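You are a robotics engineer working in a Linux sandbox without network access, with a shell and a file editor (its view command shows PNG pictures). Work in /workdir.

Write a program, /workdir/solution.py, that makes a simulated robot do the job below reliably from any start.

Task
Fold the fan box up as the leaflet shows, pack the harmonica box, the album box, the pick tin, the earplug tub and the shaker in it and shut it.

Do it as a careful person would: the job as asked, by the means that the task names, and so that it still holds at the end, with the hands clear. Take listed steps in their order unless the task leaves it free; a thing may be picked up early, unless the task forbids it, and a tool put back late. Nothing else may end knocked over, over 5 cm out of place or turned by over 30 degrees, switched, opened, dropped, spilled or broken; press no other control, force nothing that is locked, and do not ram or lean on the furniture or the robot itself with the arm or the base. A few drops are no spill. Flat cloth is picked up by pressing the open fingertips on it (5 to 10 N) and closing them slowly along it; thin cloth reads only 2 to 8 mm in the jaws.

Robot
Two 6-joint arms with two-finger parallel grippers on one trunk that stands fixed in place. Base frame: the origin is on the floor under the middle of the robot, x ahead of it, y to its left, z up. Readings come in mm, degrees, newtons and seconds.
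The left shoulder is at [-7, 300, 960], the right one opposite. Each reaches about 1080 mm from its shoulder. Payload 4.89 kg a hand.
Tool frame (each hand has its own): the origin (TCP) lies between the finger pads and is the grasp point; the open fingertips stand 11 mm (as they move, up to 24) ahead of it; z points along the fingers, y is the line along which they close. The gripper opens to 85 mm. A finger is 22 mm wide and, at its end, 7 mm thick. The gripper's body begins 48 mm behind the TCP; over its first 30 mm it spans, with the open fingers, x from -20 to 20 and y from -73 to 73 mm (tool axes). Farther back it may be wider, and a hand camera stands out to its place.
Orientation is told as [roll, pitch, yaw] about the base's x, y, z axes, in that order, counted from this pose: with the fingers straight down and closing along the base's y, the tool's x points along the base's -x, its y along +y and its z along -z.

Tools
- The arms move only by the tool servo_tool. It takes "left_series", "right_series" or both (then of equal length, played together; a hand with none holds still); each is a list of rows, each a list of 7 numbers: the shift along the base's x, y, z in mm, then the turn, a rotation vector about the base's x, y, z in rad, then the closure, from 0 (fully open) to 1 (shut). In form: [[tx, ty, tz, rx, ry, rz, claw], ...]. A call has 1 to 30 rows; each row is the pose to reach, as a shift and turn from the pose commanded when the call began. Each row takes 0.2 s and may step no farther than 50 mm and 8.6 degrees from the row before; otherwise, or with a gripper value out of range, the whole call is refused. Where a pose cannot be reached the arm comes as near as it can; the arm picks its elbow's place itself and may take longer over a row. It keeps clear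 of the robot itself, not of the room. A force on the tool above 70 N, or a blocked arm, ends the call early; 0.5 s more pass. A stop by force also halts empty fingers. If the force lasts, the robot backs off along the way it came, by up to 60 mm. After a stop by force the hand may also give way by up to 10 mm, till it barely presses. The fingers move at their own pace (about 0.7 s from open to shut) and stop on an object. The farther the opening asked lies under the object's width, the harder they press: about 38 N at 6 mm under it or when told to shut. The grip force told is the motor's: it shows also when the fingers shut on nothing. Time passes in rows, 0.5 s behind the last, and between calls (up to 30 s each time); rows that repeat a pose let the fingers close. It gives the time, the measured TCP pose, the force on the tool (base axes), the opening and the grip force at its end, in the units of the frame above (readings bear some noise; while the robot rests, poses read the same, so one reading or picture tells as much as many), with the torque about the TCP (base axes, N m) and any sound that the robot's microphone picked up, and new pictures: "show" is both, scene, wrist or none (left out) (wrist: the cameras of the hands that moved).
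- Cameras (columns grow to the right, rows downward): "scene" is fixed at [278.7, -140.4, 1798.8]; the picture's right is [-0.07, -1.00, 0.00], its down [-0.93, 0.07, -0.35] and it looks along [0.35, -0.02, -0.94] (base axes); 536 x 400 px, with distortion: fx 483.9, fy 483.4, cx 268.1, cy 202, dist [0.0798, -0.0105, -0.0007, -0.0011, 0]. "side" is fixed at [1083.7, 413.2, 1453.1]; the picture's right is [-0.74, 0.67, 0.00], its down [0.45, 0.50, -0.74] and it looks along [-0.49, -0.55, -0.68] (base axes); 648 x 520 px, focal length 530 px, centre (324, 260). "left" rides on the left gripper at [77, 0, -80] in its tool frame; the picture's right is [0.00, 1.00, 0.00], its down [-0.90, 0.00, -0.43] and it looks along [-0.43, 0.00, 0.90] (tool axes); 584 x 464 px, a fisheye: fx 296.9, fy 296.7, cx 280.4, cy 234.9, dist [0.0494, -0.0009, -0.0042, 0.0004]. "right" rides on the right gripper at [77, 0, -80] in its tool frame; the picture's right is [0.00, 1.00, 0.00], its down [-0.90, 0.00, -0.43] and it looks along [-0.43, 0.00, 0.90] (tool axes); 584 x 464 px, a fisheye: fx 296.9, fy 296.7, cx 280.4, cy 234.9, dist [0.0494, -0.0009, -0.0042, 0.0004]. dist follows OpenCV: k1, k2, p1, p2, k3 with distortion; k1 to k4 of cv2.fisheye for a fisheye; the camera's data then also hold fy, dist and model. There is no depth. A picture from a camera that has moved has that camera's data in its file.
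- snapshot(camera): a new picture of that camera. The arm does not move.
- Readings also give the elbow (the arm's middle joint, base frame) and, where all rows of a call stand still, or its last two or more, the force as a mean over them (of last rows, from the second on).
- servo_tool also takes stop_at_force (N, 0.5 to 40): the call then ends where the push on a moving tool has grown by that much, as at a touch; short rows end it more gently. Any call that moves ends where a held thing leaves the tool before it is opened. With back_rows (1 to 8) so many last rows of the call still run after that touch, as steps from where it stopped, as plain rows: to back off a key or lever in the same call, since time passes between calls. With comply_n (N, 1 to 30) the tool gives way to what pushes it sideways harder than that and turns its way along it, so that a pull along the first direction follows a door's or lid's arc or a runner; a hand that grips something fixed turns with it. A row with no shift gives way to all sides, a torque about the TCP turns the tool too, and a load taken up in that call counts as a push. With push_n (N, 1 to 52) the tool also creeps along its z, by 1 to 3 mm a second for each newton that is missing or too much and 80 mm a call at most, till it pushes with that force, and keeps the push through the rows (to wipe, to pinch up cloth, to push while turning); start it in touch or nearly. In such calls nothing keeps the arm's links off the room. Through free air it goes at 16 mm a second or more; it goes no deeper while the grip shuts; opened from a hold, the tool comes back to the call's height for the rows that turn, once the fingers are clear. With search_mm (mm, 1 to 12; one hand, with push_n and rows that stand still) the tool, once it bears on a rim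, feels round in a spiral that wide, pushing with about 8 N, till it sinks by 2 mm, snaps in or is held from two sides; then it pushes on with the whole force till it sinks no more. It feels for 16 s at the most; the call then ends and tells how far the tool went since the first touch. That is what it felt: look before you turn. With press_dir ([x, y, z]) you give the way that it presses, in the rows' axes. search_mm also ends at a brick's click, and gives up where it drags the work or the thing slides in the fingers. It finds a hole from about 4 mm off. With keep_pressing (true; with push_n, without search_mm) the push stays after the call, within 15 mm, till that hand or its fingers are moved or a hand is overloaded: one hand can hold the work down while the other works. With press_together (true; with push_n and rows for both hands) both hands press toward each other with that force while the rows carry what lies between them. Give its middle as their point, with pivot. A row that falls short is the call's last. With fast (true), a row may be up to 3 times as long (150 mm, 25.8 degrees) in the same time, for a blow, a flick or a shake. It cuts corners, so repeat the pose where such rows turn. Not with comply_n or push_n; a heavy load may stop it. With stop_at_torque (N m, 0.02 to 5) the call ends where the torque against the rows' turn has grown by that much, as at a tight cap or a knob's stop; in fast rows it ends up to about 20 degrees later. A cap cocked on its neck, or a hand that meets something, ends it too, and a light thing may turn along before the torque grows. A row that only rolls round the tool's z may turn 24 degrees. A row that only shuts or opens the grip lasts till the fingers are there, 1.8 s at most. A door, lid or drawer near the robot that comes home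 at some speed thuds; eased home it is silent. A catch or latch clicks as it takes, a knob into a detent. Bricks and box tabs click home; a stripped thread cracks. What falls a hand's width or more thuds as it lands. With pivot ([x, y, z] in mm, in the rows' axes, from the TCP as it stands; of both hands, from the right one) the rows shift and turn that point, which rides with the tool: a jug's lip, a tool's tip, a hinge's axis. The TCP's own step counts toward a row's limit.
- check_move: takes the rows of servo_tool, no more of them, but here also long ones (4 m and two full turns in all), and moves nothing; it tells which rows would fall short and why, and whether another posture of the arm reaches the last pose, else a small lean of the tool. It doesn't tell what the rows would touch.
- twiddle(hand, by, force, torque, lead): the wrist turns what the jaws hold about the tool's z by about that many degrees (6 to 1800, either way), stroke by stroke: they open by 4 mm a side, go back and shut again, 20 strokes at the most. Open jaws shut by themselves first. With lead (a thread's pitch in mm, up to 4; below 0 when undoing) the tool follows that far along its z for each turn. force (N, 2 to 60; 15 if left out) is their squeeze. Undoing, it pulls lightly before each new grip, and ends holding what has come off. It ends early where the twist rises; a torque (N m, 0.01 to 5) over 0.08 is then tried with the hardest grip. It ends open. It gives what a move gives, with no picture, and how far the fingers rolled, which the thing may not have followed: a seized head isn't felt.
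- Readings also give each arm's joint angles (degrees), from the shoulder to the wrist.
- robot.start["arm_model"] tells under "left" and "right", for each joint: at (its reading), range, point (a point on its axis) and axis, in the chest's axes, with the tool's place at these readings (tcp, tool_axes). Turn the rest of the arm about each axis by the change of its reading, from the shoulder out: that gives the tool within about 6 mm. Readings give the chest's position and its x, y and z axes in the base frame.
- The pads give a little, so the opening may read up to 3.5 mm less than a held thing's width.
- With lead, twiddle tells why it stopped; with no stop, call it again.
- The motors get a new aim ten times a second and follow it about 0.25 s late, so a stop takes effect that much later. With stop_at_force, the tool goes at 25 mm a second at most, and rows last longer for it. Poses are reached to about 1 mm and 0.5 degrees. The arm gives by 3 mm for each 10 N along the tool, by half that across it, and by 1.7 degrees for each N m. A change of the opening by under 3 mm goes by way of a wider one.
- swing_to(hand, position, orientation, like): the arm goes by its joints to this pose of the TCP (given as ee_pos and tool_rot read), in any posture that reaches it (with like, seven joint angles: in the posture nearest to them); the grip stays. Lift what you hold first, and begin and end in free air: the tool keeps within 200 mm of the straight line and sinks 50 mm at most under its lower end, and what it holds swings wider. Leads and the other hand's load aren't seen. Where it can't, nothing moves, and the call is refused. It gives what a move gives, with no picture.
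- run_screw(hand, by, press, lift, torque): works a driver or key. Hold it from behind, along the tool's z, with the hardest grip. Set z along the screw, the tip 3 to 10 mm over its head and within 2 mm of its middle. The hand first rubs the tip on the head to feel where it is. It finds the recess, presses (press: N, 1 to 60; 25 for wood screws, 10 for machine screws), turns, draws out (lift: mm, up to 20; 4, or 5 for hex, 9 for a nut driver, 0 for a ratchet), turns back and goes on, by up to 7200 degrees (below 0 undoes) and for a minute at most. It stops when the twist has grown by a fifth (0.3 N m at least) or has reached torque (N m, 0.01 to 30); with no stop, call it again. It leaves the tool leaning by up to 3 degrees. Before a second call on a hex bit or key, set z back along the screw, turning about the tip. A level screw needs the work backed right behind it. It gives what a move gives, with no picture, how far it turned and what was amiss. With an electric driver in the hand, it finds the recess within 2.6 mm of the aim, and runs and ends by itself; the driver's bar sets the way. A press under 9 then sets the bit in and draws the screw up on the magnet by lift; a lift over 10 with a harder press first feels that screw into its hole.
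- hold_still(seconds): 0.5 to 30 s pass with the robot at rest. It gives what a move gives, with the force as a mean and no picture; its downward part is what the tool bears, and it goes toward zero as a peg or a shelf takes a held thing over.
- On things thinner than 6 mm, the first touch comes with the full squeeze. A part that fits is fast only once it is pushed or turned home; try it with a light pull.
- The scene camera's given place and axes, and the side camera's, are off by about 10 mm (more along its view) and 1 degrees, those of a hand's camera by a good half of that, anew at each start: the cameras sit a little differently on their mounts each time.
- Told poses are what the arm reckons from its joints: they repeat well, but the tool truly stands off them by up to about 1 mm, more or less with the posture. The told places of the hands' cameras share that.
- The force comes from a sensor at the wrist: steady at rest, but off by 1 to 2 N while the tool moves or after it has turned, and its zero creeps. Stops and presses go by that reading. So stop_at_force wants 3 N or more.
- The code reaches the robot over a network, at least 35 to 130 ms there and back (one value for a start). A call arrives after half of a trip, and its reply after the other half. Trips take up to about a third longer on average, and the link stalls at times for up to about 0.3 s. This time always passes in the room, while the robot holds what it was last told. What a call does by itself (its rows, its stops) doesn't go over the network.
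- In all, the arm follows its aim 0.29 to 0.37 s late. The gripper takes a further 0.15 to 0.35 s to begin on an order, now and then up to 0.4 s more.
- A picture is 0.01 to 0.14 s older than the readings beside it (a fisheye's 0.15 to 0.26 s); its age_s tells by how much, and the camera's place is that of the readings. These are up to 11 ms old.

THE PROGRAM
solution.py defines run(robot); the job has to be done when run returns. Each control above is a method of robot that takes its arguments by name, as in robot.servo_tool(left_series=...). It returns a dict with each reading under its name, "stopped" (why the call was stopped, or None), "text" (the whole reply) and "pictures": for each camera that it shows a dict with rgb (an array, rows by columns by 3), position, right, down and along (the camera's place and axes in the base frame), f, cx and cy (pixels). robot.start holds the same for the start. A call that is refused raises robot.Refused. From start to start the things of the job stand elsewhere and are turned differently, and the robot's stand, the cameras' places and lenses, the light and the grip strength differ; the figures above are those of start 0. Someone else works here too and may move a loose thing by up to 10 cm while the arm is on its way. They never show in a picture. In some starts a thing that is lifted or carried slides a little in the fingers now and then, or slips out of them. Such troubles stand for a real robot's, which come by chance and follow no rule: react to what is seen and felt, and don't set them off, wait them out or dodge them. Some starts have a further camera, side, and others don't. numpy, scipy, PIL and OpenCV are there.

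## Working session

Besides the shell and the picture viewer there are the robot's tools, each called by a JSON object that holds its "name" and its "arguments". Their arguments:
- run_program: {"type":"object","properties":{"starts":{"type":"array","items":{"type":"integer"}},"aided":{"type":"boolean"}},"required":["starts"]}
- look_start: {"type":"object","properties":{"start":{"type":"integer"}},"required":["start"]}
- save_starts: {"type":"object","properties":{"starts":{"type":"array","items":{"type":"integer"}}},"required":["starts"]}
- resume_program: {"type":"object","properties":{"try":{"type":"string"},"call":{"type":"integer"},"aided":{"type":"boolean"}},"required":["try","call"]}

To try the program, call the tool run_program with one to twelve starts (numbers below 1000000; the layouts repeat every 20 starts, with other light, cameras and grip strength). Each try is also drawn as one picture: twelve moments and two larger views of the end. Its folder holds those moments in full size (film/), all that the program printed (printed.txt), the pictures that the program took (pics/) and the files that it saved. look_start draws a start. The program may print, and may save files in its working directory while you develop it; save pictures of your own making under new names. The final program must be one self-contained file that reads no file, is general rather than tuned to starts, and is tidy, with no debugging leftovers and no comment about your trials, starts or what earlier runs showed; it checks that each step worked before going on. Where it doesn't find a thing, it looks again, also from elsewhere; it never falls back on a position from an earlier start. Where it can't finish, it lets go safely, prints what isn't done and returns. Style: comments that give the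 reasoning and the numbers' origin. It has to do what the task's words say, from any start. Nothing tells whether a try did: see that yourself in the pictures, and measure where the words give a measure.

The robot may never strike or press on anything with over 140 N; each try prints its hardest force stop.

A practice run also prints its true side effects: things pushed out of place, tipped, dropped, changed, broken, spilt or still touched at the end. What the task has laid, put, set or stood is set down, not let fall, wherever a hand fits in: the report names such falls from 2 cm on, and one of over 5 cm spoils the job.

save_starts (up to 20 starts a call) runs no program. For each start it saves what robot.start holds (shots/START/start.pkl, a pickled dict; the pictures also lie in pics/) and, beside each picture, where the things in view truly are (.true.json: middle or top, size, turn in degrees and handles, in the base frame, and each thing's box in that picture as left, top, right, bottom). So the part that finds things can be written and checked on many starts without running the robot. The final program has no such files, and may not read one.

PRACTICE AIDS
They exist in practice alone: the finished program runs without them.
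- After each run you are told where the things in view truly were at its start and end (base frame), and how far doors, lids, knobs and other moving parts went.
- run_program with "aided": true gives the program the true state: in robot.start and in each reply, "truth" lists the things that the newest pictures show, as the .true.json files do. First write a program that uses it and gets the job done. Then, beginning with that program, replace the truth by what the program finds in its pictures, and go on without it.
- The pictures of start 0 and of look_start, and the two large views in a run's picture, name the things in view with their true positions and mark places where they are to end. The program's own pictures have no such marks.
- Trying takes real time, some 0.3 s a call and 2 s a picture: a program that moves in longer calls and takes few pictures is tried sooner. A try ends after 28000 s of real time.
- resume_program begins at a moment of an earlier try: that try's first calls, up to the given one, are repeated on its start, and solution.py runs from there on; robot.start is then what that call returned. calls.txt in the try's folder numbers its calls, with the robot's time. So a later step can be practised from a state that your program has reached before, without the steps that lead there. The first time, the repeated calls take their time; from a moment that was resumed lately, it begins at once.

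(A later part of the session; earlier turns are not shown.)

{"name": "run_program", "arguments": {"starts": [12,11,7,9], "aided": true}}

```text
start 12: the program ran to its end; ended at 710 s after 321 calls; force stops 0; side effects: none; picture: runs/029_start12/film.png
truly, at the start (base frame, mm): fan box middle [789.0, -48.0, 741.0], turned -8.0 degrees; harmonica box middle [849.0, -438.0, 751.0], turned 178.0 degrees; fan box inside top [789.0, -46.0, 743.0], turned -8.0 degrees; album box middle [754.0, -318.0, 749.0], turned 85.0 degrees; pick tin middle [672.0, -298.0, 749.0], turned -51.0 degrees; earplug tub middle [858.0, -294.0, 750.0], turned -162.0 degrees; shaker middle [715.0, -450.0, 751.0], turned 136.0 degrees; fan box left back ear middle [692.0, 88.0, 741.0], turned to 0.0 degrees (shut 90.0, open 0.0); fan box left side middle [675.0, -31.0, 741.0], turned to 0.0 degrees (shut 90.0, open 0.0); fan box left lid wing middle [719.0, 204.0, 741.0], turned to 0.0 degrees (shut 90.0, open 0.0); fan box inner wall middle [764.0, -221.0, 741.0], turned to 0.0 degrees (shut 90.0, open 0.0); fan box back wall middle [806.0, 72.0, 741.0], turned to -0.0 degrees (shut 90.0, open 0.0); fan box left front ear middle [657.0, -153.0, 741.0], turned to -0.0 degrees (shut 90.0, open 0.0); fan box wall top middle [768.0, -195.0, 741.0], turned to -0.0 degrees (shut 90.0, open 0.0); fan box lid middle [823.0, 186.0, 741.0], turned to 0.0 degrees (shut 90.0, open 0.0); fan box front wall middle [772.0, -168.0, 741.0], turned to -0.0 degrees (shut 90.0, open 0.0)
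truly, at the end (base frame, mm): fan box middle [717.0, -35.0, 741.0], turned 0.0 degrees; harmonica box middle [704.0, 32.0, 754.0], turned 178.0 degrees; fan box inside top [717.0, -33.0, 743.0], turned 0.0 degrees; album box middle [682.0, -71.0, 752.0], turned 180.0 degrees; pick tin middle [761.0, -76.0, 752.0], turned -1.0 degrees; earplug tub middle [769.0, -19.0, 753.0], turned -147.0 degrees; shaker middle [686.0, -17.0, 754.0], turned 179.0 degrees; fan box wall top middle [717.0, -129.0, 790.0], turned to 75.5 degrees (shut 90.0, open 0.0); fan box front wall middle [717.0, -132.0, 766.0], turned to 89.6 degrees (shut 90.0, open 0.0); fan box inner wall middle [717.0, -125.0, 768.0], turned to 103.4 degrees (shut 90.0, open 0.0); fan box lid flap middle [717.0, -120.0, 765.0], turned to 86.0 degrees (shut 90.0, open 0.0); fan box left front ear middle [654.0, -128.0, 766.0], turned to 89.6 degrees (shut 90.0, open 0.0); fan box right front ear middle [779.0, -129.0, 766.0], turned to 89.6 degrees (shut 90.0, open 0.0); fan box lid middle [717.0, -28.0, 787.0], turned to 93.8 degrees (shut 90.0, open 0.0); fan box left back ear middle [653.0, 58.0, 766.0], turned to 90.6 degrees (shut 90.0, open 0.0); fan box back wall middle [718.0, 62.0, 766.0], turned to 87.6 degrees (shut 90.0, open 0.0)
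truly, parts that move: fan box left back ear turns from 90 (shut) to 0 (open) degrees: 0 at the start, -69.9 to 163.5 on the way, 90.6 at the end; fan box left side turns from 90 (shut) to 0 (open) degrees: 0 at the start, 0 to 158.1 on the way, 88.7 at the end; fan box left lid wing turns from 90 (shut) to 0 (open) degrees: 0 at the start, -0.3 to 160 on the way, 93.8 at the end; fan box inner wall turns from 90 (shut) to 0 (open) degrees: 0 at the start, 0 to 123.8 on the way, 103.4 at the end; fan box back wall turns from 90 (shut) to 0 (open) degrees: -0 at the start, -0.2 to 90.6 on the way, 87.6 at the end; fan box left front ear turns from 90 (shut) to 0 (open) degrees: -0 at the start, -69.9 to 163.2 on the way, 89.6 at the end; fan box wall top turns from 90 (shut) to 0 (open) degrees: -0 at the start, -0 to 80.6 on the way, 75.5 at the end; fan box lid turns from 90 (shut) to 0 (open) degrees: 0 at the start, -0.8 to 93.8 on the way, 93.8 at the end
The fan box is folded, packed and shut.

start 11: the program ran to its end; ended at 697 s after 309 calls; force stops 0; side effects: none; picture: runs/029_start11/film.png
truly, at the start (base frame, mm): fan box middle [668.0, 19.0, 741.0], turned -8.0 degrees; harmonica box middle [602.0, -483.0, 751.0], turned 93.0 degrees; fan box inside top [668.0, 21.0, 743.0], turned -8.0 degrees; album box middle [708.0, -403.0, 749.0], turned -12.0 degrees; pick tin middle [654.0, -278.0, 749.0], turned 100.0 degrees; earplug tub middle [622.0, -375.0, 750.0], turned 64.0 degrees; shaker middle [745.0, -316.0, 751.0], turned 178.0 degrees; fan box back wall middle [684.0, 138.0, 741.0], turned to -0.0 degrees (shut 90.0, open 0.0); fan box left back ear middle [570.0, 154.0, 741.0], turned to 0.0 degrees (shut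 90.0, open 0.0); fan box left side middle [553.0, 35.0, 741.0], turned to 0.0 degrees (shut 90.0, open 0.0); fan box lid middle [700.0, 253.0, 741.0], turned to 0.0 degrees (shut 90.0, open 0.0); fan box right back ear middle [799.0, 122.0, 741.0], turned to 0.0 degrees (shut 90.0, open 0.0); fan box left lid wing middle [596.0, 271.0, 741.0], turned to 0.0 degrees (shut 90.0, open 0.0); fan box right side middle [782.0, 3.0, 741.0], turned to 0.0 degrees (shut 90.0, open 0.0); fan box front wall middle [651.0, -101.0, 741.0], turned to -0.0 degrees (shut 90.0, open 0.0); fan box right lid wing middle [805.0, 242.0, 741.0], turned to 0.0 degrees (shut 90.0, open 0.0)
truly, at the end (base frame, mm): fan box middle [628.0, -33.0, 741.0], turned 0.0 degrees; harmonica box middle [614.0, 30.0, 754.0], turned 179.0 degrees; fan box inside top [628.0, -32.0, 743.0], turned 0.0 degrees; album box middle [592.0, -71.0, 752.0], turned 0.0 degrees; pick tin middle [674.0, -74.0, 752.0], turned -180.0 degrees; earplug tub middle [681.0, -16.0, 753.0], turned 64.0 degrees; shaker middle [599.0, -20.0, 754.0], turned 176.0 degrees; fan box wall top middle [627.0, -127.0, 790.0], turned to 79.0 degrees (shut 90.0, open 0.0); fan box front wall middle [627.0, -130.0, 766.0], turned to 89.5 degrees (shut 90.0, open 0.0); fan box inner wall middle [628.0, -123.0, 767.0], turned to 100.0 degrees (shut 90.0, open 0.0); fan box lid flap middle [628.0, -119.0, 763.0], turned to 86.6 degrees (shut 90.0, open 0.0); fan box right front ear middle [690.0, -127.0, 766.0], turned to 89.6 degrees (shut 90.0, open 0.0); fan box left front ear middle [565.0, -126.0, 766.0], turned to 89.6 degrees (shut 90.0, open 0.0); fan box lid middle [628.0, -27.0, 786.0], turned to 93.4 degrees (shut 90.0,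 open 0.0); fan box left back ear middle [564.0, 61.0, 766.0], turned to 89.5 degrees (shut 90.0, open 0.0); fan box back wall middle [629.0, 64.0, 766.0], turned to 88.6 degrees (shut 90.0, open 0.0)
truly, parts that move: fan box back wall turns from 90 (shut) to 0 (open) degrees: -0 at the start, -0.2 to 90.6 on the way, 88.6 at the end; fan box left back ear turns from 90 (shut) to 0 (open) degrees: 0 at the start, -74.2 to 163.1 on the way, 89.5 at the end; fan box left side turns from 90 (shut) to 0 (open) degrees: 0 at the start, 0 to 159.5 on the way, 88.8 at the end; fan box lid turns from 90 (shut) to 0 (open) degrees: 0 at the start, -0.8 to 93.4 on the way, 93.4 at the end; fan box right back ear turns from 90 (shut) to 0 (open) degrees: 0 at the start, -62.8 to 164 on the way, 93.1 at the end; fan box left lid wing turns from 90 (shut) to 0 (open) degrees: 0 at the start, -0.1 to 164.2 on the way, 93.9 at the end; fan box right side turns from 90 (shut) to 0 (open) degrees: 0 at the start, 0 to 156 on the way, 88.8 at the end; fan box front wall turns from 90 (shut) to 0 (open) degrees: -0 at the start, -0.1 to 90.6 on the way, 89.5 at the end
The fan box is folded, packed and shut.

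start 7: the program ran to its end; ended at 772 s after 350 calls; force stops 0; side effects: fan box lid is still touched; picture: runs/029_start7/film.png
truly, at the start (base frame, mm): fan box middle [634.0, -21.0, 741.0], turned 16.0 degrees; harmonica box middle [571.0, -282.0, 751.0], turned 23.0 degrees; fan box inside top [633.0, -19.0, 743.0], turned 16.0 degrees; album box middle [687.0, -465.0, 749.0], turned -104.0 degrees; pick tin middle [559.0, -379.0, 749.0], turned -113.0 degrees; earplug tub middle [682.0, -368.0, 750.0], turned -139.0 degrees; shaker middle [730.0, -258.0, 751.0], turned -90.0 degrees; fan box left back ear middle [490.0, 63.0, 741.0], turned to 0.0 degrees (shut 90.0, open 0.0); fan box left side middle [522.0, -53.0, 741.0], turned to 0.0 degrees (shut 90.0, open 0.0); fan box back wall middle [601.0, 95.0, 741.0], turned to -0.0 degrees (shut 90.0, open 0.0); fan box left front ear middle [556.0, -170.0, 741.0], turned to -0.0 degrees (shut 90.0, open 0.0); fan box right back ear middle [712.0, 126.0, 741.0], turned to 0.0 degrees (shut 90.0, open 0.0); fan box left lid wing middle [466.0, 180.0, 741.0], turned to 0.0 degrees (shut 90.0, open 0.0); fan box right side middle [745.0, 11.0, 741.0], turned to 0.0 degrees (shut 90.0, open 0.0); fan box lid middle [569.0, 206.0, 741.0], turned to 0.0 degrees (shut 90.0, open 0.0); fan box front wall middle [667.0, -137.0, 741.0], turned to -0.0 degrees (shut 90.0, open 0.0)
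truly, at the end (base frame, mm): fan box middle [582.0, -37.0, 741.0], turned 0.0 degrees; harmonica box middle [570.0, 27.0, 754.0], turned -2.0 degrees; fan box inside top [582.0, -35.0, 743.0], turned 0.0 degrees; album box middle [547.0, -75.0, 752.0], turned 0.0 degrees; pick tin middle [628.0, -80.0, 752.0], turned -2.0 degrees; earplug tub middle [633.0, -21.0, 753.0], turned -117.0 degrees; shaker middle [553.0, -16.0, 754.0], turned -2.0 degrees; fan box lid middle [582.0, 18.0, 859.0], turned to 56.3 degrees (shut 90.0, open 0.0); fan box lid flap middle [582.0, -57.0, 930.0], turned to 56.5 degrees (shut 90.0, open 0.0); fan box left lid wing middle [496.0, 2.0, 850.0], turned to 94.0 degrees (shut 90.0, open 0.0); fan box right lid wing middle [668.0, 1.0, 850.0], turned to 92.7 degrees (shut 90.0, open 0.0); fan box wall top middle [582.0, -130.0, 790.0], turned to 77.9 degrees (shut 90.0, open 0.0); fan box inner wall middle [582.0, -127.0, 767.0], turned to 101.0 degrees (shut 90.0, open 0.0); fan box back wall middle [582.0, 67.0, 764.0], turned to 71.6 degrees (shut 90.0, open 0.0); fan box front wall middle [582.0, -134.0, 766.0], turned to 89.5 degrees (shut 90.0, open 0.0); fan box left back ear middle [517.0, 56.0, 766.0], turned to 89.7 degrees (shut 90.0, open 0.0)
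truly, parts that move: fan box left back ear turns from 90 (shut) to 0 (open) degrees: 0 at the start, -69.4 to 162.8 on the way, 89.7 at the end; fan box left side turns from 90 (shut) to 0 (open) degrees: 0 at the start, 0 to 158 on the way, 88.8 at the end; fan box back wall turns from 90 (shut) to 0 (open) degrees: -0 at the start, -0.2 to 90.6 on the way, 71.6 at the end; fan box left front ear turns from 90 (shut) to 0 (open) degrees: -0 at the start, -69.4 to 162.6 on the way, 89.6 at the end; fan box right back ear turns from 90 (shut) to 0 (open) degrees: 0 at the start, -61 to 163.4 on the way, 91.5 at the end; fan box left lid wing turns from 90 (shut) to 0 (open) degrees: 0 at the start, 0 to 162.2 on the way, 94 at the end; fan box right side turns from 90 (shut) to 0 (open) degrees: 0 at the start, 0 to 155.4 on the way, 88.8 at the end; fan box lid turns from 90 (shut) to 0 (open) degrees: 0 at the start, -2.1 to 75.7 on the way, 56.3 at the end
Stopped: row 1 steps farther than a row can; nothing moved. Not done: shut the lid.

start 9: the program ran to its end; ended at 703 s after 335 calls; force stops 0; side effects: none; picture: runs/029_start9/film.png
truly, at the start (base frame, mm): fan box middle [541.0, -44.0, 741.0], turned -2.0 degrees; harmonica box middle [447.0, -297.0, 751.0], turned 11.0 degrees; fan box inside top [541.0, -42.0, 743.0], turned -2.0 degrees; album box middle [617.0, -437.0, 749.0], turned 7.0 degrees; pick tin middle [487.0, -365.0, 749.0], turned -3.0 degrees; earplug tub middle [423.0, -482.0, 750.0], turned -5.0 degrees; shaker middle [636.0, -288.0, 751.0], turned -133.0 degrees; fan box right side middle [656.0, -49.0, 741.0], turned to 0.0 degrees (shut 90.0, open 0.0); fan box back wall middle [546.0, 77.0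, 741.0], turned to -0.0 degrees (shut 90.0, open 0.0); fan box front wall middle [536.0, -165.0, 741.0], turned to -0.0 degrees (shut 90.0, open 0.0); fan box left side middle [425.0, -39.0, 741.0], turned to 0.0 degrees (shut 90.0, open 0.0); fan box right back ear middle [661.0, 71.0, 741.0], turned to 0.0 degrees (shut 90.0, open 0.0); fan box wall top middle [534.0, -192.0, 741.0], turned to -0.0 degrees (shut 90.0, open 0.0); fan box right front ear middle [651.0, -171.0, 741.0], turned to -0.0 degrees (shut 90.0, open 0.0); fan box left back ear middle [431.0, 81.0, 741.0], turned to 0.0 degrees (shut 90.0, open 0.0); fan box inner wall middle [533.0, -219.0, 741.0], turned to 0.0 degrees (shut 90.0, open 0.0)
truly, at the end (base frame, mm): fan box middle [481.0, -30.0, 741.0], turned -1.0 degrees; harmonica box middle [467.0, 33.0, 754.0], turned -1.0 degrees; fan box inside top [481.0, -29.0, 743.0], turned -1.0 degrees; album box middle [443.0, -65.0, 752.0], turned -1.0 degrees; pick tin middle [524.0, -69.0, 752.0], turned -1.0 degrees; earplug tub middle [533.0, -11.0, 753.0], turned -7.0 degrees; shaker middle [449.0, -8.0, 754.0], turned 177.0 degrees; fan box wall top middle [480.0, -124.0, 790.0], turned to 76.4 degrees (shut 90.0, open 0.0); fan box front wall middle [480.0, -127.0, 766.0], turned to 89.6 degrees (shut 90.0, open 0.0); fan box inner wall middle [480.0, -120.0, 767.0], turned to 102.5 degrees (shut 90.0, open 0.0); fan box lid flap middle [480.0, -116.0, 763.0], turned to 85.4 degrees (shut 90.0, open 0.0); fan box left front ear middle [417.0, -123.0, 766.0], turned to 89.6 degrees (shut 90.0, open 0.0); fan box right front ear middle [542.0, -124.0, 766.0], turned to 89.6 degrees (shut 90.0, open 0.0); fan box lid middle [481.0, -23.0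, 786.0], turned to 94.4 degrees (shut 90.0, open 0.0); fan box left back ear middle [417.0, 64.0, 766.0], turned to 89.7 degrees (shut 90.0, open 0.0); fan box back wall middle [482.0, 67.0, 766.0], turned to 87.7 degrees (shut 90.0, open 0.0)
truly, parts that move: fan box right side turns from 90 (shut) to 0 (open) degrees: 0 at the start, 0 to 157.5 on the way, 88.7 at the end; fan box back wall turns from 90 (shut) to 0 (open) degrees: -0 at the start, -0.2 to 90.5 on the way, 87.7 at the end; fan box front wall turns from 90 (shut) to 0 (open) degrees: -0 at the start, -0.1 to 90.6 on the way, 89.6 at the end; fan box left side turns from 90 (shut) to 0 (open) degrees: 0 at the start, 0 to 158.8 on the way, 88.8 at the end; fan box right back ear turns from 90 (shut) to 0 (open) degrees: 0 at the start, -67.5 to 163.2 on the way, 91.9 at the end; fan box wall top turns from 90 (shut) to 0 (open) degrees: -0 at the start, -0 to 82 on the way, 76.4 at the end; fan box right front ear turns from 90 (shut) to 0 (open) degrees: -0 at the start, -67.6 to 163.2 on the way, 89.6 at the end; fan box left back ear turns from 90 (shut) to 0 (open) degrees: 0 at the start, -71.9 to 162.5 on the way, 89.7 at the end
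The fan box is folded, packed and shut.
```

```bash
cd /workdir && ./sm 029
```

```text
== runs/029_start11
 ! 111 ['row 4 (right hand): the held thing left the tool; ! 119 ['heard: click, click', 'row 9 (right hand): the held thing left the tool; ! 301 ['row 5 (left hand): the held thing left the tool;
side -1 94/94.4 ;side 1 92/91.9 ;ear 1 1 92/93.4 ;ear -1 1 92/92.2 ;ear 1 -1 92/91.9 ;ear -1 -1 92/93.2 ;wing -1 116/96.6 WRONG;wing 1 94/94.8 ;flap 54/54.7 ;back wall 38/38.2 ;lid 90/93.4 ;
== runs/029_start12
 ! 120 ['heard: click, click']; ! 313 ['row 6 (left hand): the held thing left the tool;
side -1 94/93.6 ;side 1 90/90.7 ;ear 1 1 92/91.9 ;ear -1 1 92/92.2 ;ear 1 -1 92/91.3 ;ear -1 -1 92/92.1 ;wing -1 110/93.9 WRONG;wing 1 90/92.1 ;flap 52/53.3 ;back wall 36/36.4 ;lid 90/93.8 ;
== runs/029_start7
TROUBLE Refused('row 1 steps farther than a row can; nothing moved')
 ! 111 ['row 4 (right hand): the held thing left the tool; ! 119 ['heard: click, click', 'row 9 (right hand): the held thing left the tool; ! 347 ['row 4 (left hand): the held thing left the tool;
side -1 94/93.5 ;side 1 92/91.7 ;ear 1 1 92/92.4 ;ear -1 1 92/92.2 ;ear 1 -1 92/93.2 ;ear -1 -1 90/91.6 ;wing -1 116/95.3 WRONG;wing 1 92/92.8 ;flap 54/54.5 ;back wall 38/38.1 ;
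== runs/029_start9
 ! 120 ['heard: click, click']; ! 326 ['row 5 (left hand): the held thing left the tool; ! 328 ['row 4 (left hand): the held thing left the tool;
side -1 94/93.9 ;side 1 92/92.8 ;ear 1 1 92/92.3 ;ear -1 1 90/90.9 ;ear 1 -1 92/92.0 ;ear -1 -1 90/92.4 ;wing -1 96/94.6 ;wing 1 92/92.5 ;flap 52/52.8 ;back wall 36/36.7 ;lid 88/94.4 ;
```

```bash
cd /workdir && wc -l src/* dev.py && ls runs | tail -10
```

```text
  202 src/1_model.py
  190 src/2_vision.py
  128 src/3_things.py
  142 src/4_arms.py
  152 src/5_bench.py
  303 src/6_fold.py
  142 src/7_pack.py
   81 src/8_shut.py
   37 src/9_run.py
  110 dev.py
 1487 total
027_start2
027_start3
028_start12
028_start13
028_start17
028_start2
029_start11
029_start12
029_start7
029_start9
```

```bash
cd /workdir && cat src/4_arms.py src/5_bench.py
```

```text
# ---------------------------------------------------------------------- arms

STIFFNESS = 2.8   # N per mm by which a fingertip is kept from its aim
FINGER = 11.0     # half a finger's width
OPEN = 85.0
DOWN = np.diag([-1.0, 1.0, -1.0])
# From the arm's model: where its first, upright axis stands, how far an upright
# tool reaches from there, and how far the fingertips are from the wrist.
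FIRST_AXIS = {LEFT: (60.0, 420.0), RIGHT: (60.0, -420.0)}
REACH, HAND_LENGTH = 895.0, 263.0

Pose = namedtuple("Pose", "place axes gap", defaults=[0])


def tool(yaw=0, lean=(0, 0)):
    """Fingers down, turned by yaw, the wrist leaning toward x and y by so much.

    At yaw 0 the fingers close along y, with the camera on the robot's side.
    """
    return swing((-lean[1], lean[0], 0)) @ turn("z", yaw) @ DOWN


def tip_length(gap):
    """How far the tips stand ahead of the TCP: they swing on 57.5 mm links."""
    return np.sqrt(57.5 ** 2 - (gap / 2 - 5.7) ** 2) - 33


class Arms:
    """Moves the fingertips through poses that are told in `self.frame`."""

    def __init__(self, robot):
        self.robot, self.reply = robot, robot.start
        self.frame = np.eye(4)
        self.clicks = 0
        self.aims = {hand: self.reading(hand) for hand in HANDS}

    def reading(self, hand):
        return Pose(np.array(self.reply[f"{hand}_ee_pos"], float),
                    turn("xyz", self.reply[f"{hand}_tool_rot"]) @ DOWN,
                    min(self.reply[f"{hand}_finger_gap"], OPEN))

    def to_tcp(self, pose):
        axes = self.frame[:3, :3] @ pose.axes
        return Pose(apply(self.frame, pose.place) - axes[:, 2] * tip_length(pose.gap), axes, pose.gap)

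    def to_tip(self, tcp):
        inverse = np.linalg.inv(self.frame)
        return Pose(apply(inverse, tcp.place + tcp.axes[:, 2] * tip_length(tcp.gap)),
                    inverse[:3, :3] @ tcp.axes, tcp.gap)

    def measured(self, hand):
        return self.to_tip(self.reading(hand))

    def aim(self, hand, shift=(0, 0, 0)):
        pose = self.to_tip(self.aims[hand])
        return pose._replace(place=pose.place + shift)

    def raised(self, hand, height):
        return self.aim(hand, (0, 0, max(0, height - self.aim(hand).place[2])))

    def force(self, hand):
        """Its zero shifts by 3 to 4 N as the tool turns, so use differences."""
        told = self.reply.get(f"{hand}_mean force", self.reply[f"{hand}_contact_force"])
        return self.frame[:3, :3].T @ told

    def holds(self, hand):
        return self.reading(hand).gap > self.aims[hand].gap + 1.5

    def take(self, reply):
        self.reply = reply
        self.clicks += reply["text"].count("click")

    def wait(self, seconds):
        self.take(self.robot.hold_still(seconds=seconds))

    def rows(self, ways, step):
        """TCP poses along the ways, at most `step` mm and 7.5 degrees apart."""
        rows = {hand: [self.aims[hand]] for hand in ways}
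        for leg in range(max(map(len, ways.values()))):
            legs = {}
            for hand, way in ways.items():
                start, end = rows[hand][-1], self.to_tcp(way[min(leg, len(way) - 1)])
                legs[hand] = start, end, Rotation.from_matrix(end.axes @ start.axes.T).as_rotvec(degrees=True)
            count = 1 + int(max(max(np.linalg.norm(end.place - start.place) / step, np.linalg.norm(twist) / 7.5)
                                for start, end, twist in legs.values()))
            for hand, (start, end, twist) in legs.items():
                rows[hand] += [Pose(start.place + (end.place - start.place) * share,
                                    swing(twist * share) @ start.axes,
                                    start.gap + (end.gap - start.gap) * share)
                               for share in np.arange(1, count + 1) / count]
        return {hand: poses[1:] for hand, poses in rows.items()}

    def encode(self, hand, pose):
        aim = self.aims[hand]
        twist = Rotation.from_matrix(pose.axes @ aim.axes.T).as_rotvec()
        return np.r_[pose.place - aim.place, twist, np.clip(1 - pose.gap / OPEN, 0, 1)].tolist()

    def move(self, ways, step=35, rest=1, carrying=False, **options):
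        """Move each hand through its list of poses; tell if it got to the end.

        It doesn't at a touch that `stop_at_force` asked for, or where a carried
        thing slips out. Card that yields between the fingers is also reported as
        a thing leaving the tool; then the move is taken up again, and the other
        hand is given back the press that every stop takes from it.
        """
        rows = {hand: poses + poses[-1:] * rest for hand, poses in self.rows(ways, step).items()}
        done, total = 0, max(map(len, rows.values()))
        while done < total:
            chunks = {hand: poses[done:done + 30] for hand, poses in rows.items()}
            series = {f"{hand}_series": [self.encode(hand, pose) for pose in poses]
                      for hand, poses in chunks.items()}
            self.take(self.robot.servo_tool(**series, **options))
            stop = self.reply["stopped"]
            if not stop:
                self.aims.update({hand: poses[-1] for hand, poses in chunks.items()})
                done += 30
                continue
            row = re.search(r"in row (\d+)", stop)
            done = min(done + (int(row[1]) if row else 1), total - 1)
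            for hand in HANDS:
                rows.setdefault(hand, [self.aims[hand]] * total)
                self.aims[hand] = self.reading(hand)._replace(gap=rows[hand][done].gap)
            if "as was asked" in stop:
                return False
            if "left the tool" not in stop:
                raise Trouble(f"a move was {stop}")
            if carrying and not any(map(self.holds, ways)):
                return False
        return True

    def go(self, hand, *poses, **options):
        return self.move({hand: poses}, **options)

    def grip(self, hand, gap):
        """Open or close the fingers with their tips kept in place; gives the gap."""
        self.go(hand, self.aim(hand)._replace(gap=gap), rest=4)
        return self.measured(hand).gap

    def view(self, hand):
        return View(hand, self.robot.snapshot(camera=hand)["pictures"][hand])


# ------------------------------------------------------- looking at the bench

TRIES = 3
CLEAR = 75.0  # a fingertip this high passes over the 51 mm walls

# A hand camera sits about 6 mm and 0.7 degrees off its told place.
MOUNT_SPREADS = {(hand, axis): 6.0 if axis < 3 else 0.7 for hand in HANDS for axis in range(6)}
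# A hand that holds the card down leans to its own side, to leave the other room.
HOLDING = {LEFT: tool(lean=(0, 35)), RIGHT: tool(lean=(0, -35))}


class Bench:
    """The arms, and what their cameras have found out about box and things."""

    def __init__(self, robot):
        self.arms = Arms(robot)
        self.edge = None  # base-frame x of the table's near edge
        self.end = None   # base-frame y of its right end
        self.spots = {}   # each thing's frame where it was last seen
        # Until the blank is found, its frame is the middle of the arms' reach.
        self.adopt({"x": 650.0, "y": 0.0, "z": TABLE_Z, "yaw": 0.0})

    def adopt(self, state):
        self.state = state
        self.arms.frame = box_frame(state)

    def from_base(self, x, y, height, axes, gap=0):
        """The box-frame pose of a place over the table told in the base frame."""
        inverse = np.linalg.inv(self.arms.frame)
        return Pose(apply(inverse, (x, y, self.state["z"] + height)), inverse[:3, :3] @ axes, gap)

    def off_wall(self, pose):
        """The right hand's pose, leaning as far as keeps the forearm off the wall.

        The forearm ends 127 mm right of the wrist and 100 mm behind it. With its
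        thickness it has to stay 55 mm inside the table's end, where the wall is.
        """
        tip = apply(self.arms.frame, pose.place)
        for lean in range(40):
            wrist = tip[:2] + (0, polar(HAND_LENGTH, lean)[1])
            x, y = wrist - FIRST_AXIS[RIGHT]
            heading = np.arctan2(y, x) - np.arcsin(127 / np.hypot(x, y))
            if wrist[1] - 127 * np.cos(heading) - 100 * np.sin(heading) > self.end + 55:
                break
        return pose._replace(axes=turn("x", -lean) @ pose.axes)

    def find_blank(self):
        """Find the flat blank roughly, from where the hands are or from higher up."""
        arms, start = self.arms, self.state
        for x in (None, 480, 720):
            if x:
                arms.move({LEFT: [self.from_base(x, 150, 330, tool())],
                           RIGHT: [self.from_base(x, -200, 330, tool())]}, rest=2)
            views = [arms.view(hand) for hand in HANDS]
            fit = fit_outline(views, search_box(views, start, 260, 55),
                              {"x": 20, "y": 20, "yaw": 5, **MOUNT_SPREADS}, (16, 12, 6, 3))
            if fit.count > 120 and fit.share > 0.75:
                self.adopt({key: fit.state[key] for key in PLACE_KEYS})
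                return
        raise Trouble("the flat fan box is not to be seen")

    def survey(self):
        """Measure the blank, the table and both cameras' mounts together.

        Views with the hand turned and tilted tell the mount's error from the
        blank's place. They only agree if nobody moved the blank meanwhile.
        """
        stations = (((10, 110, 190, tool()), (0, -330, 200, tool())),
                    ((0, 260, 130, tool(-90)), (0, -150, 130, tool(90))),
                    ((0, 170, 110, HOLDING[LEFT]), (30, -70, 120, tool())),
                    ((-10, 70, 120, tool()), (0, -100, 100, HOLDING[RIGHT])))
        for _ in range(TRIES):
            self.find_blank()
            views = []
            for station in stations:
                self.arms.move({hand: [self.from_base(self.state["x"] + x, self.state["y"] + y, height, axes)]
                                for hand, (x, y, height, axes) in zip(HANDS, station)}, rest=2)
                views += [self.arms.view(hand) for hand in HANDS]
            fit = fit_outline(views, self.state, {"x": 20, "y": 20, "z": 15, "yaw": 5, **MOUNT_SPREADS},
                              (24, 12, 6, 3, 3))
            if fit.count > 700 and fit.share > 0.85:
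                self.adopt(fit.state)
                self.edge, self.end = table_corner(views, self.state)
                self.note_things(views[1], THINGS)
                return
        raise Trouble("the views of the flat box do not agree")

    def track(self, view):
        """Measure the box's place anew in this view; tell if that worked.

        A fit near the known place competes with one after a wider search, since
        someone may have moved the box by 10 cm.
        """
        spreads = {"x": 8, "y": 8, "yaw": 3, **{name: 5 for name in PANELS if self.state.get(name)}}
        fit = fit_outline([view], self.state, spreads)
        rival = fit_outline([view], search_box([view], self.state, 130, 30), spreads)
        if rival.count * rival.share > 1.15 * fit.count * fit.share:
            fit = rival
        if fit.count < 35 or fit.share < 0.6:
            return False
        self.adopt({**self.state, **{key: fit.state[key] for key in PLACE_KEYS}})
        return True

    def look(self, hand, *poses):
        """Go through the poses, measure the box from there and give the view."""
        for _ in range(TRIES):
            if poses:
                self.arms.go(hand, *poses, rest=2)
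            view = self.arms.view(hand)
            if self.track(view):
                return view
            poses = [self.arms.aim(hand, (-15, 0, 60))]
        raise Trouble("the fan box is out of sight or out of shape")

    def angle(self, view, name, lowest=0, highest=120):
        self.state[name] = fold_angle(view, self.state, name, lowest, highest)
        return self.state[name]

    def note_things(self, view, things, askew=False):
        """Note where those of the things lie that the view shows, and list them."""
        y = view.eye(self.state)[1]
        # The leaflet stands from 320 mm behind the edge on.
        area = self.edge, self.edge + 325, max(y - 420, self.end), y + 420
        found = {thing: find_thing(view, self.state, thing, area, askew) for thing in things}
        found = {thing: spot for thing, spot in found.items() if spot is not None}
        self.spots.update(found)
        return list(found)

    def seek(self, things):
        """Look over the table with the right hand till all these things are seen."""
        missing = list(things)
        middle = np.mean([spot[1, 3] for thing, spot in self.spots.items() if thing in things]
                         or self.state["y"] - 350)
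        # 200 mm up the camera takes in the table's depth.
        stations = ((140, middle, 0), (210, middle + 60, 0), (90, middle, -45),
                    (150, self.state["y"] - 100, 0), (150, self.end + 180, 0))
        for askew in (False, True):
            for x, y, yaw in stations:
                y = min(y, self.state["y"])  # short of the raised lid
                self.arms.go(RIGHT, self.arms.raised(RIGHT, 90),
                             self.off_wall(self.from_base(self.edge + x, y, 200, tool(yaw))), rest=2)
                seen = self.note_things(self.arms.view(RIGHT), missing, askew)
                missing = [thing for thing in missing if thing not in seen]
                if not missing:
                    return
        raise Trouble(f"the {missing[0].name} is not to be seen")

    def things_end(self):
        """The base-frame y up to which the things lie on the table."""
        return max(apply(spot, footprint(thing))[:, 1].max() for thing, spot in self.spots.items())
```

```bash
cd /workdir && cat src/8_shut.py src/9_run.py dev.py
```

```text
# ------------------------------------------------------------------ shutting

def lid_point(wall, lid, along):
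    """A point on the middle line of the lid's outside, so far from its crease."""
    return apply(PANELS["back wall"].fold(wall) @ PANELS["lid"].fold(lid), (0, LID_Y + along, 0))


def behind_lid(wall, lid, along, lean):
    """The shut left hand, with its side against the lid."""
    axes = tool(-90, (0, lean))
    return Pose(lid_point(wall, lid, along) + axes[:, 0] * FINGER, axes)


def astride(lid, back=0, up=0):
    """The open left hand with one fingertip behind the back wall, one on the lid.

    The first stands 15 mm under the lid's crease, so the hand leans 10 degrees
    more than the lid slopes.
    """
    axes = tool(lean=(0, 100 - lid))
    return Pose((0, WALL_Y + 2 + back, 36 + up) - axes[:, 1] * OPEN / 2, axes, OPEN)


def shoehorn(y, height=61, lean=15):
    """The right fingers' sides as a slope that ends at y, just over the front wall."""
    axes = tool(90, (0, -lean))
    return Pose((0, y, height) + axes[:, 0] * FINGER, axes, 40)


def swing_lid_over(bench):
    """Push the lid from behind till it leans over the box, which the right hand holds."""
    arms = bench.arms
    handle = Pose((0, DOUBLE_WALL_Y, 28), tool(), 30)
    below = max(bench.state["back wall"] - 22, 12)
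    entry = behind_lid(below, 0, 215, 45)
    arms.move({RIGHT: [at_height(handle, 90)], LEFT: [entry._replace(place=(0, 400, 200))]}, rest=2)
    bench.look(RIGHT)
    arms.move({RIGHT: [at_height(handle, 70), handle], LEFT: [arms.aim(LEFT), entry]})
    if arms.grip(RIGHT, 0) < 6:
        raise Trouble("the front wall is not between the fingers")
    way = ((below, 0, 160, 45), (25, 0, 160, 45), (35, 0, 160, 45), (45, 2, 160, 45), (55, 3, 160, 45),
           (65, 6, 155, 40), (75, 8, 150, 35), (85, 10, 145, 30), (90, 15, 140, 25), (90, 22, 135, 20))
    arms.go(LEFT, *(behind_lid(*place) for place in way), step=15, rest=2)
    arms.grip(RIGHT, handle.gap)
    arms.go(RIGHT, at_height(handle, 62), Pose((0, -150, 75), tool(), 30), shoehorn(-130, 30, 35), rest=0)
    # Out of the lid's way, the right hand still keeps the box from sliding off.
    arms.go(RIGHT, shoehorn(-WALL_Y - 2, 30, 35), step=8)
    arms.go(LEFT, behind_lid(90, 35, 120, 20), behind_lid(90, 48, 100, 25),
            Pose(lid_point(90, 52, 90), tool(lean=(0, 30))), astride(70, 11, 15), astride(72, 6), astride(73),
            step=10)
    arms.go(RIGHT, shoehorn(-150, 30, 35), shoehorn(-150), rest=0)


def tuck_flap(bench):
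    """Lead the flap in behind the front wall and press the lid; tell if it is home."""
    arms = bench.arms
    arms.go(LEFT, astride(73))
    # Both hands give way, which leaves the flap's edge 7 mm inside the wall.
    arms.go(RIGHT, shoehorn(-120), shoehorn(-78), step=6, rest=2)
    arms.go(LEFT, *map(astride, (76, 79, 82, 85)), rest=2)
    arms.go(RIGHT, shoehorn(-150), step=15)
    arms.go(LEFT, *map(astride, (88, 91, 94)), rest=2)
    hand = arms.measured(LEFT)
    return (hand.place - hand.axes[:, 1] * OPEN / 2)[2] < lid_point(90, 86, 80)[2]


def shut(bench):
    """Leaflet, step 8."""
    arms = bench.arms
    swing_lid_over(bench)
    if not any(tuck_flap(bench) for _ in range(TRIES)):
        raise Trouble("the lid does not go home")
    arms.wait(10)  # for the creases to set
    arms.go(LEFT, astride(90, 5, 5), astride(90, 10, 70), step=15, rest=0)
    bench.state.update(dict.fromkeys(["back wall", "lid", "flap", ("wing", NEAR), ("wing", FAR)], 90))
    arms.move({LEFT: [Pose((-60, 220, 170), tool(), OPEN)], RIGHT: [Pose((0, -170, 110), tool())]})
    arms.wait(3)
    if bench.angle(bench.look(RIGHT), "lid", 30, 96) < 84:
        raise Trouble("the lid does not stay shut")


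# ------------------------------------------------------------------- the job

STEPS = (
    ("find the flat box", Bench.survey),
    ("fold the sides up", fold_sides),
    ("fold the ears in", fold_ears),
    ("fold the front wall up and roll it over", roll_front_wall),
    ("fold the wings and the flap up", fold_wings_and_flap),
    ("fold the back wall up", raise_back_wall),
    ("pack the five things", pack),
    ("shut the lid", shut),
)


def let_go(arms):
    """Set down what is held, ease the fingers and lift both hands clear."""
    if arms.holds(RIGHT) and arms.aim(RIGHT).gap > 0:
        set_down(arms, GRIP_HEIGHT)
    eased = {hand: arms.measured(hand) for hand in HANDS}
    eased = {hand: pose._replace(gap=min(pose.gap + 15, OPEN)) for hand, pose in eased.items()}
    arms.move({hand: [pose] for hand, pose in eased.items()}, rest=4)
    arms.move({hand: [arms.raised(hand, 150)] for hand in HANDS}, step=15)


def run(robot):
    bench = Bench(robot)
    for number, (_, step) in enumerate(STEPS):
        try:
            step(bench)
        except (Trouble, robot.Refused) as trouble:
            print(f"Stopped: {trouble}. Not done: {'; '.join(name for name, _ in STEPS[number:])}.")
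            try:
                let_go(bench.arms)
            except (Trouble, robot.Refused) as further:
                print(f"The hands may not be clear: {further}.")
            return
    print("The fan box is folded, packed and shut.")


# ======== development wrapper (never part of the final program)
import pickle as _pk, time as _time, traceback as _tb
np.set_printoptions(precision=1, suppress=True, linewidth=200)
_L = open('log.txt', 'w')
def _log(*a):
    _L.write(' '.join(map(str, a)) + '\n'); _L.flush()
_SH = {'left side':'LS','right side':'RS','left front ear':'LFE','right front ear':'RFE','left back ear':'LBE','right back ear':'RBE','front wall':'FW','wall top':'WT','inner wall':'IW','back wall':'BW','lid':'LID','left lid wing':'LW','right lid wing':'RW','lid flap':'FL'}
class _Spy:
    def __init__(s, robot):
        s.r = robot; s.Refused = robot.Refused; s.start = robot.start; s.n = 0; s.rec = []; s.T = {}; s.keep('start', robot.start)
    def keep(s, name, o):
        s.cur = {t['name']: t for t in o.get('truth') or []}; s.T.update(s.cur); s.o = o
        s.rec.append(dict(n=s.n, call=name, cams=list(o.get('pictures') or {}), **{k: v for k, v in o.items() if k not in ('pictures', 'arm_model')}))
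        ex = [l for l in o['text'].split('\n') if not l.startswith(('time_s', 'left_', 'right_', 'chest', 'left joints', 'right joints'))]
        if ex and name not in ('start', 'snapshot'): _log('   !', s.n, ex)
    def __getattr__(s, name):
        def call(**k):
            o = getattr(s.r, name)(**k); s.n += 1; s.keep(name, o); return o
        return call
def _ang():
    b = _S.cur.get('fan box')
    return ' '.join(f"{v}={_S.cur['fan box '+n]['now']:.0f}" for n, v in _SH.items() if 'fan box '+n in _S.cur and abs(_S.cur['fan box '+n]['now']) > 0.5) + (f" box{[int(x) for x in b['centre']]} {b['yaw']:.0f}" if b else '')
def _true_pose(T):
    M = {'left side':(-91.5,0),'right side':(91.5,0),'front wall':(0,-96.6),'back wall':(0,96.6)}
    if abs(T.get('fan box back wall', {'now':9})['now']) < 1:
        M['lid'] = (0,144.6)
        if abs(T.get('fan box lid', {'now':9})['now']) < 1: M.update({'lid flap':(0,327.6),'left lid wing':(-86.7,236.2),'right lid wing':(86.7,236.2)})
    A = []; B = []
    if 'fan box' in T: A = [(0,0)]; B = [T['fan box']['centre'][:2]]
    for n, m in M.items():
        if 'fan box '+n in T: A.append(m); B.append(T['fan box '+n]['pivot'][:2])
    if len(A) < 2: return np.full(4, np.nan)
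    A = np.array(A)@[1,1j]; B = np.array(B)@[1,1j]
    a = np.angle(np.sum((B-B.mean())*np.conj(A-A.mean()))); o = B.mean()-A.mean()*np.exp(1j*a)
    return np.array([o.real, o.imag, 740, np.degrees(a)])
def _tname(n):
    if isinstance(n, str): return 'fan box ' + {'flap': 'lid flap'}.get(n, n)
    return 'fan box ' + ('left ' if n[1] < 0 else 'right ') + ('side' if n[0] == 'side' else 'lid wing' if n[0] == 'wing' else 'front ear' if n[2] < 0 else 'back ear')
def _who():
    import sys
    f = sys._getframe(2)
    while f.f_code.co_name in ('go', 'grip', 'look'): f = f.f_back
    return f'{f.f_code.co_name}:{f.f_lineno}'
_VIEWS = []; _MARKS = {}; _OVERRIDE = True; _RESUME = None
_move = Arms.move
def _m(s, ways, *a, **k):
    try: return _move(s, ways, *a, **k)
    finally:
        t = []
        for h in HANDS:
            m = s.measured(h); e = np.linalg.norm(m.place - s.aim(h).place); F = s.force(h)
            if h in ways or np.linalg.norm(F) > 8: t.append(f"{h[0].upper()}{m.place} g{m.gap:.0f} F{F}" + (f' SHORT{e:.0f}' if e > 4 + np.linalg.norm(F) / 1.8 else ''))
        _log(f"{_S.n} t={s.reply['time_s']:.0f} {_who()}", *t, '|', _ang())
Arms.move = _m
_view = Arms.view
def _v(s, hand):
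    v = _view(s, hand); v.n = _S.n; return v
Arms.view = _v
_fit = fit_outline; _FITS = []
def fit_outline(*a, **k):
    f = _fit(*a, **k); _FITS.append(f); return f
_track = Bench.track
def _t(s, view):
    _VIEWS.append(('track', view.n, dict(s.state)))
    ok = _track(s, view)
    _log('   TRACK', view.n, _who(), ok, *[f'{f.count}/{f.share:.2f}' for f in _FITS[-2:]], 'err', [s.state[k] for k in PLACE_KEYS] - _true_pose(_S.cur)); return ok
Bench.track = _t
_angle = Bench.angle
def _a(s, view, name, *a):
    _VIEWS.append(('angle', view.n, dict(s.state), name, a))
    q = _angle(s, view, name, *a); t = _S.T.get(_tname(name), {}).get('now')
    bad = t is not None and abs(q - t) > 7
    _log('   ANGLE', view.n, name, q, 'true', t, 'WRONG' if bad else '')
    if bad and _OVERRIDE: q = s.state[name] = t
    return q
Bench.angle = _a
_note = Bench.note_things
def _n(s, view, things, askew=False):
    if not things: return []
    _VIEWS.append(('things', view.n, dict(s.state), s.edge, s.end))
    seen = _note(s, view, things, askew); out = []
    for th in things:
        t = _S.cur.get(th.name); F = s.spots.get(th)
        if th in seen: out.append(th.name[:3] + (f"{F[:2,3]-t['centre'][:2]}" if t else f"@{F[:2,3]}"))
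        elif t: out.append(th.name[:3] + '-')
    _log('   THINGS', view.n, _who(), 'ASKEW' * askew, *out); return seen
Bench.note_things = _n
def _wrap(name, step):
    def f(b):
        if _RESUME and not _MARKS:
            b.edge, b.end, st, sp, b.arms.aims, b.arms.clicks = _pk.loads(_RESUME[1]); b.adopt(st); b.spots = {t: sp[t.name] for t in THINGS if t.name in sp}
        _MARKS[step.__name__] = (_S.n, _pk.dumps((b.edge, b.end, b.state, {t.name: v for t, v in b.spots.items()}, {h: tuple(p) for h, p in b.arms.aims.items()}, b.arms.clicks)))
        b.arms.aims = {h: Pose(*p) for h, p in b.arms.aims.items()}
        _log('STEP', step.__name__, _S.n)
        try: step(b)
        except Exception as e: _log('TROUBLE', repr(e)); raise
    f.name = step.__name__
    return name, f
STEPS = [_wrap(*s) for s in STEPS]
_run = run
def run(robot):
    global _S, STEPS
    if _RESUME: STEPS = STEPS[[f.name for _, f in STEPS].index(_RESUME[0]):]
    _S = _Spy(robot); t = _time.time()
    try: _run(_S)
    except Exception: _log(_tb.format_exc()); print(_tb.format_exc())
    finally:
        _pk.dump(_S.rec, open('rec.pkl', 'wb')); _pk.dump((_VIEWS, _MARKS), open('views.pkl', 'wb')); _log('real', _time.ctime(t), round(_time.time() - t))
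```

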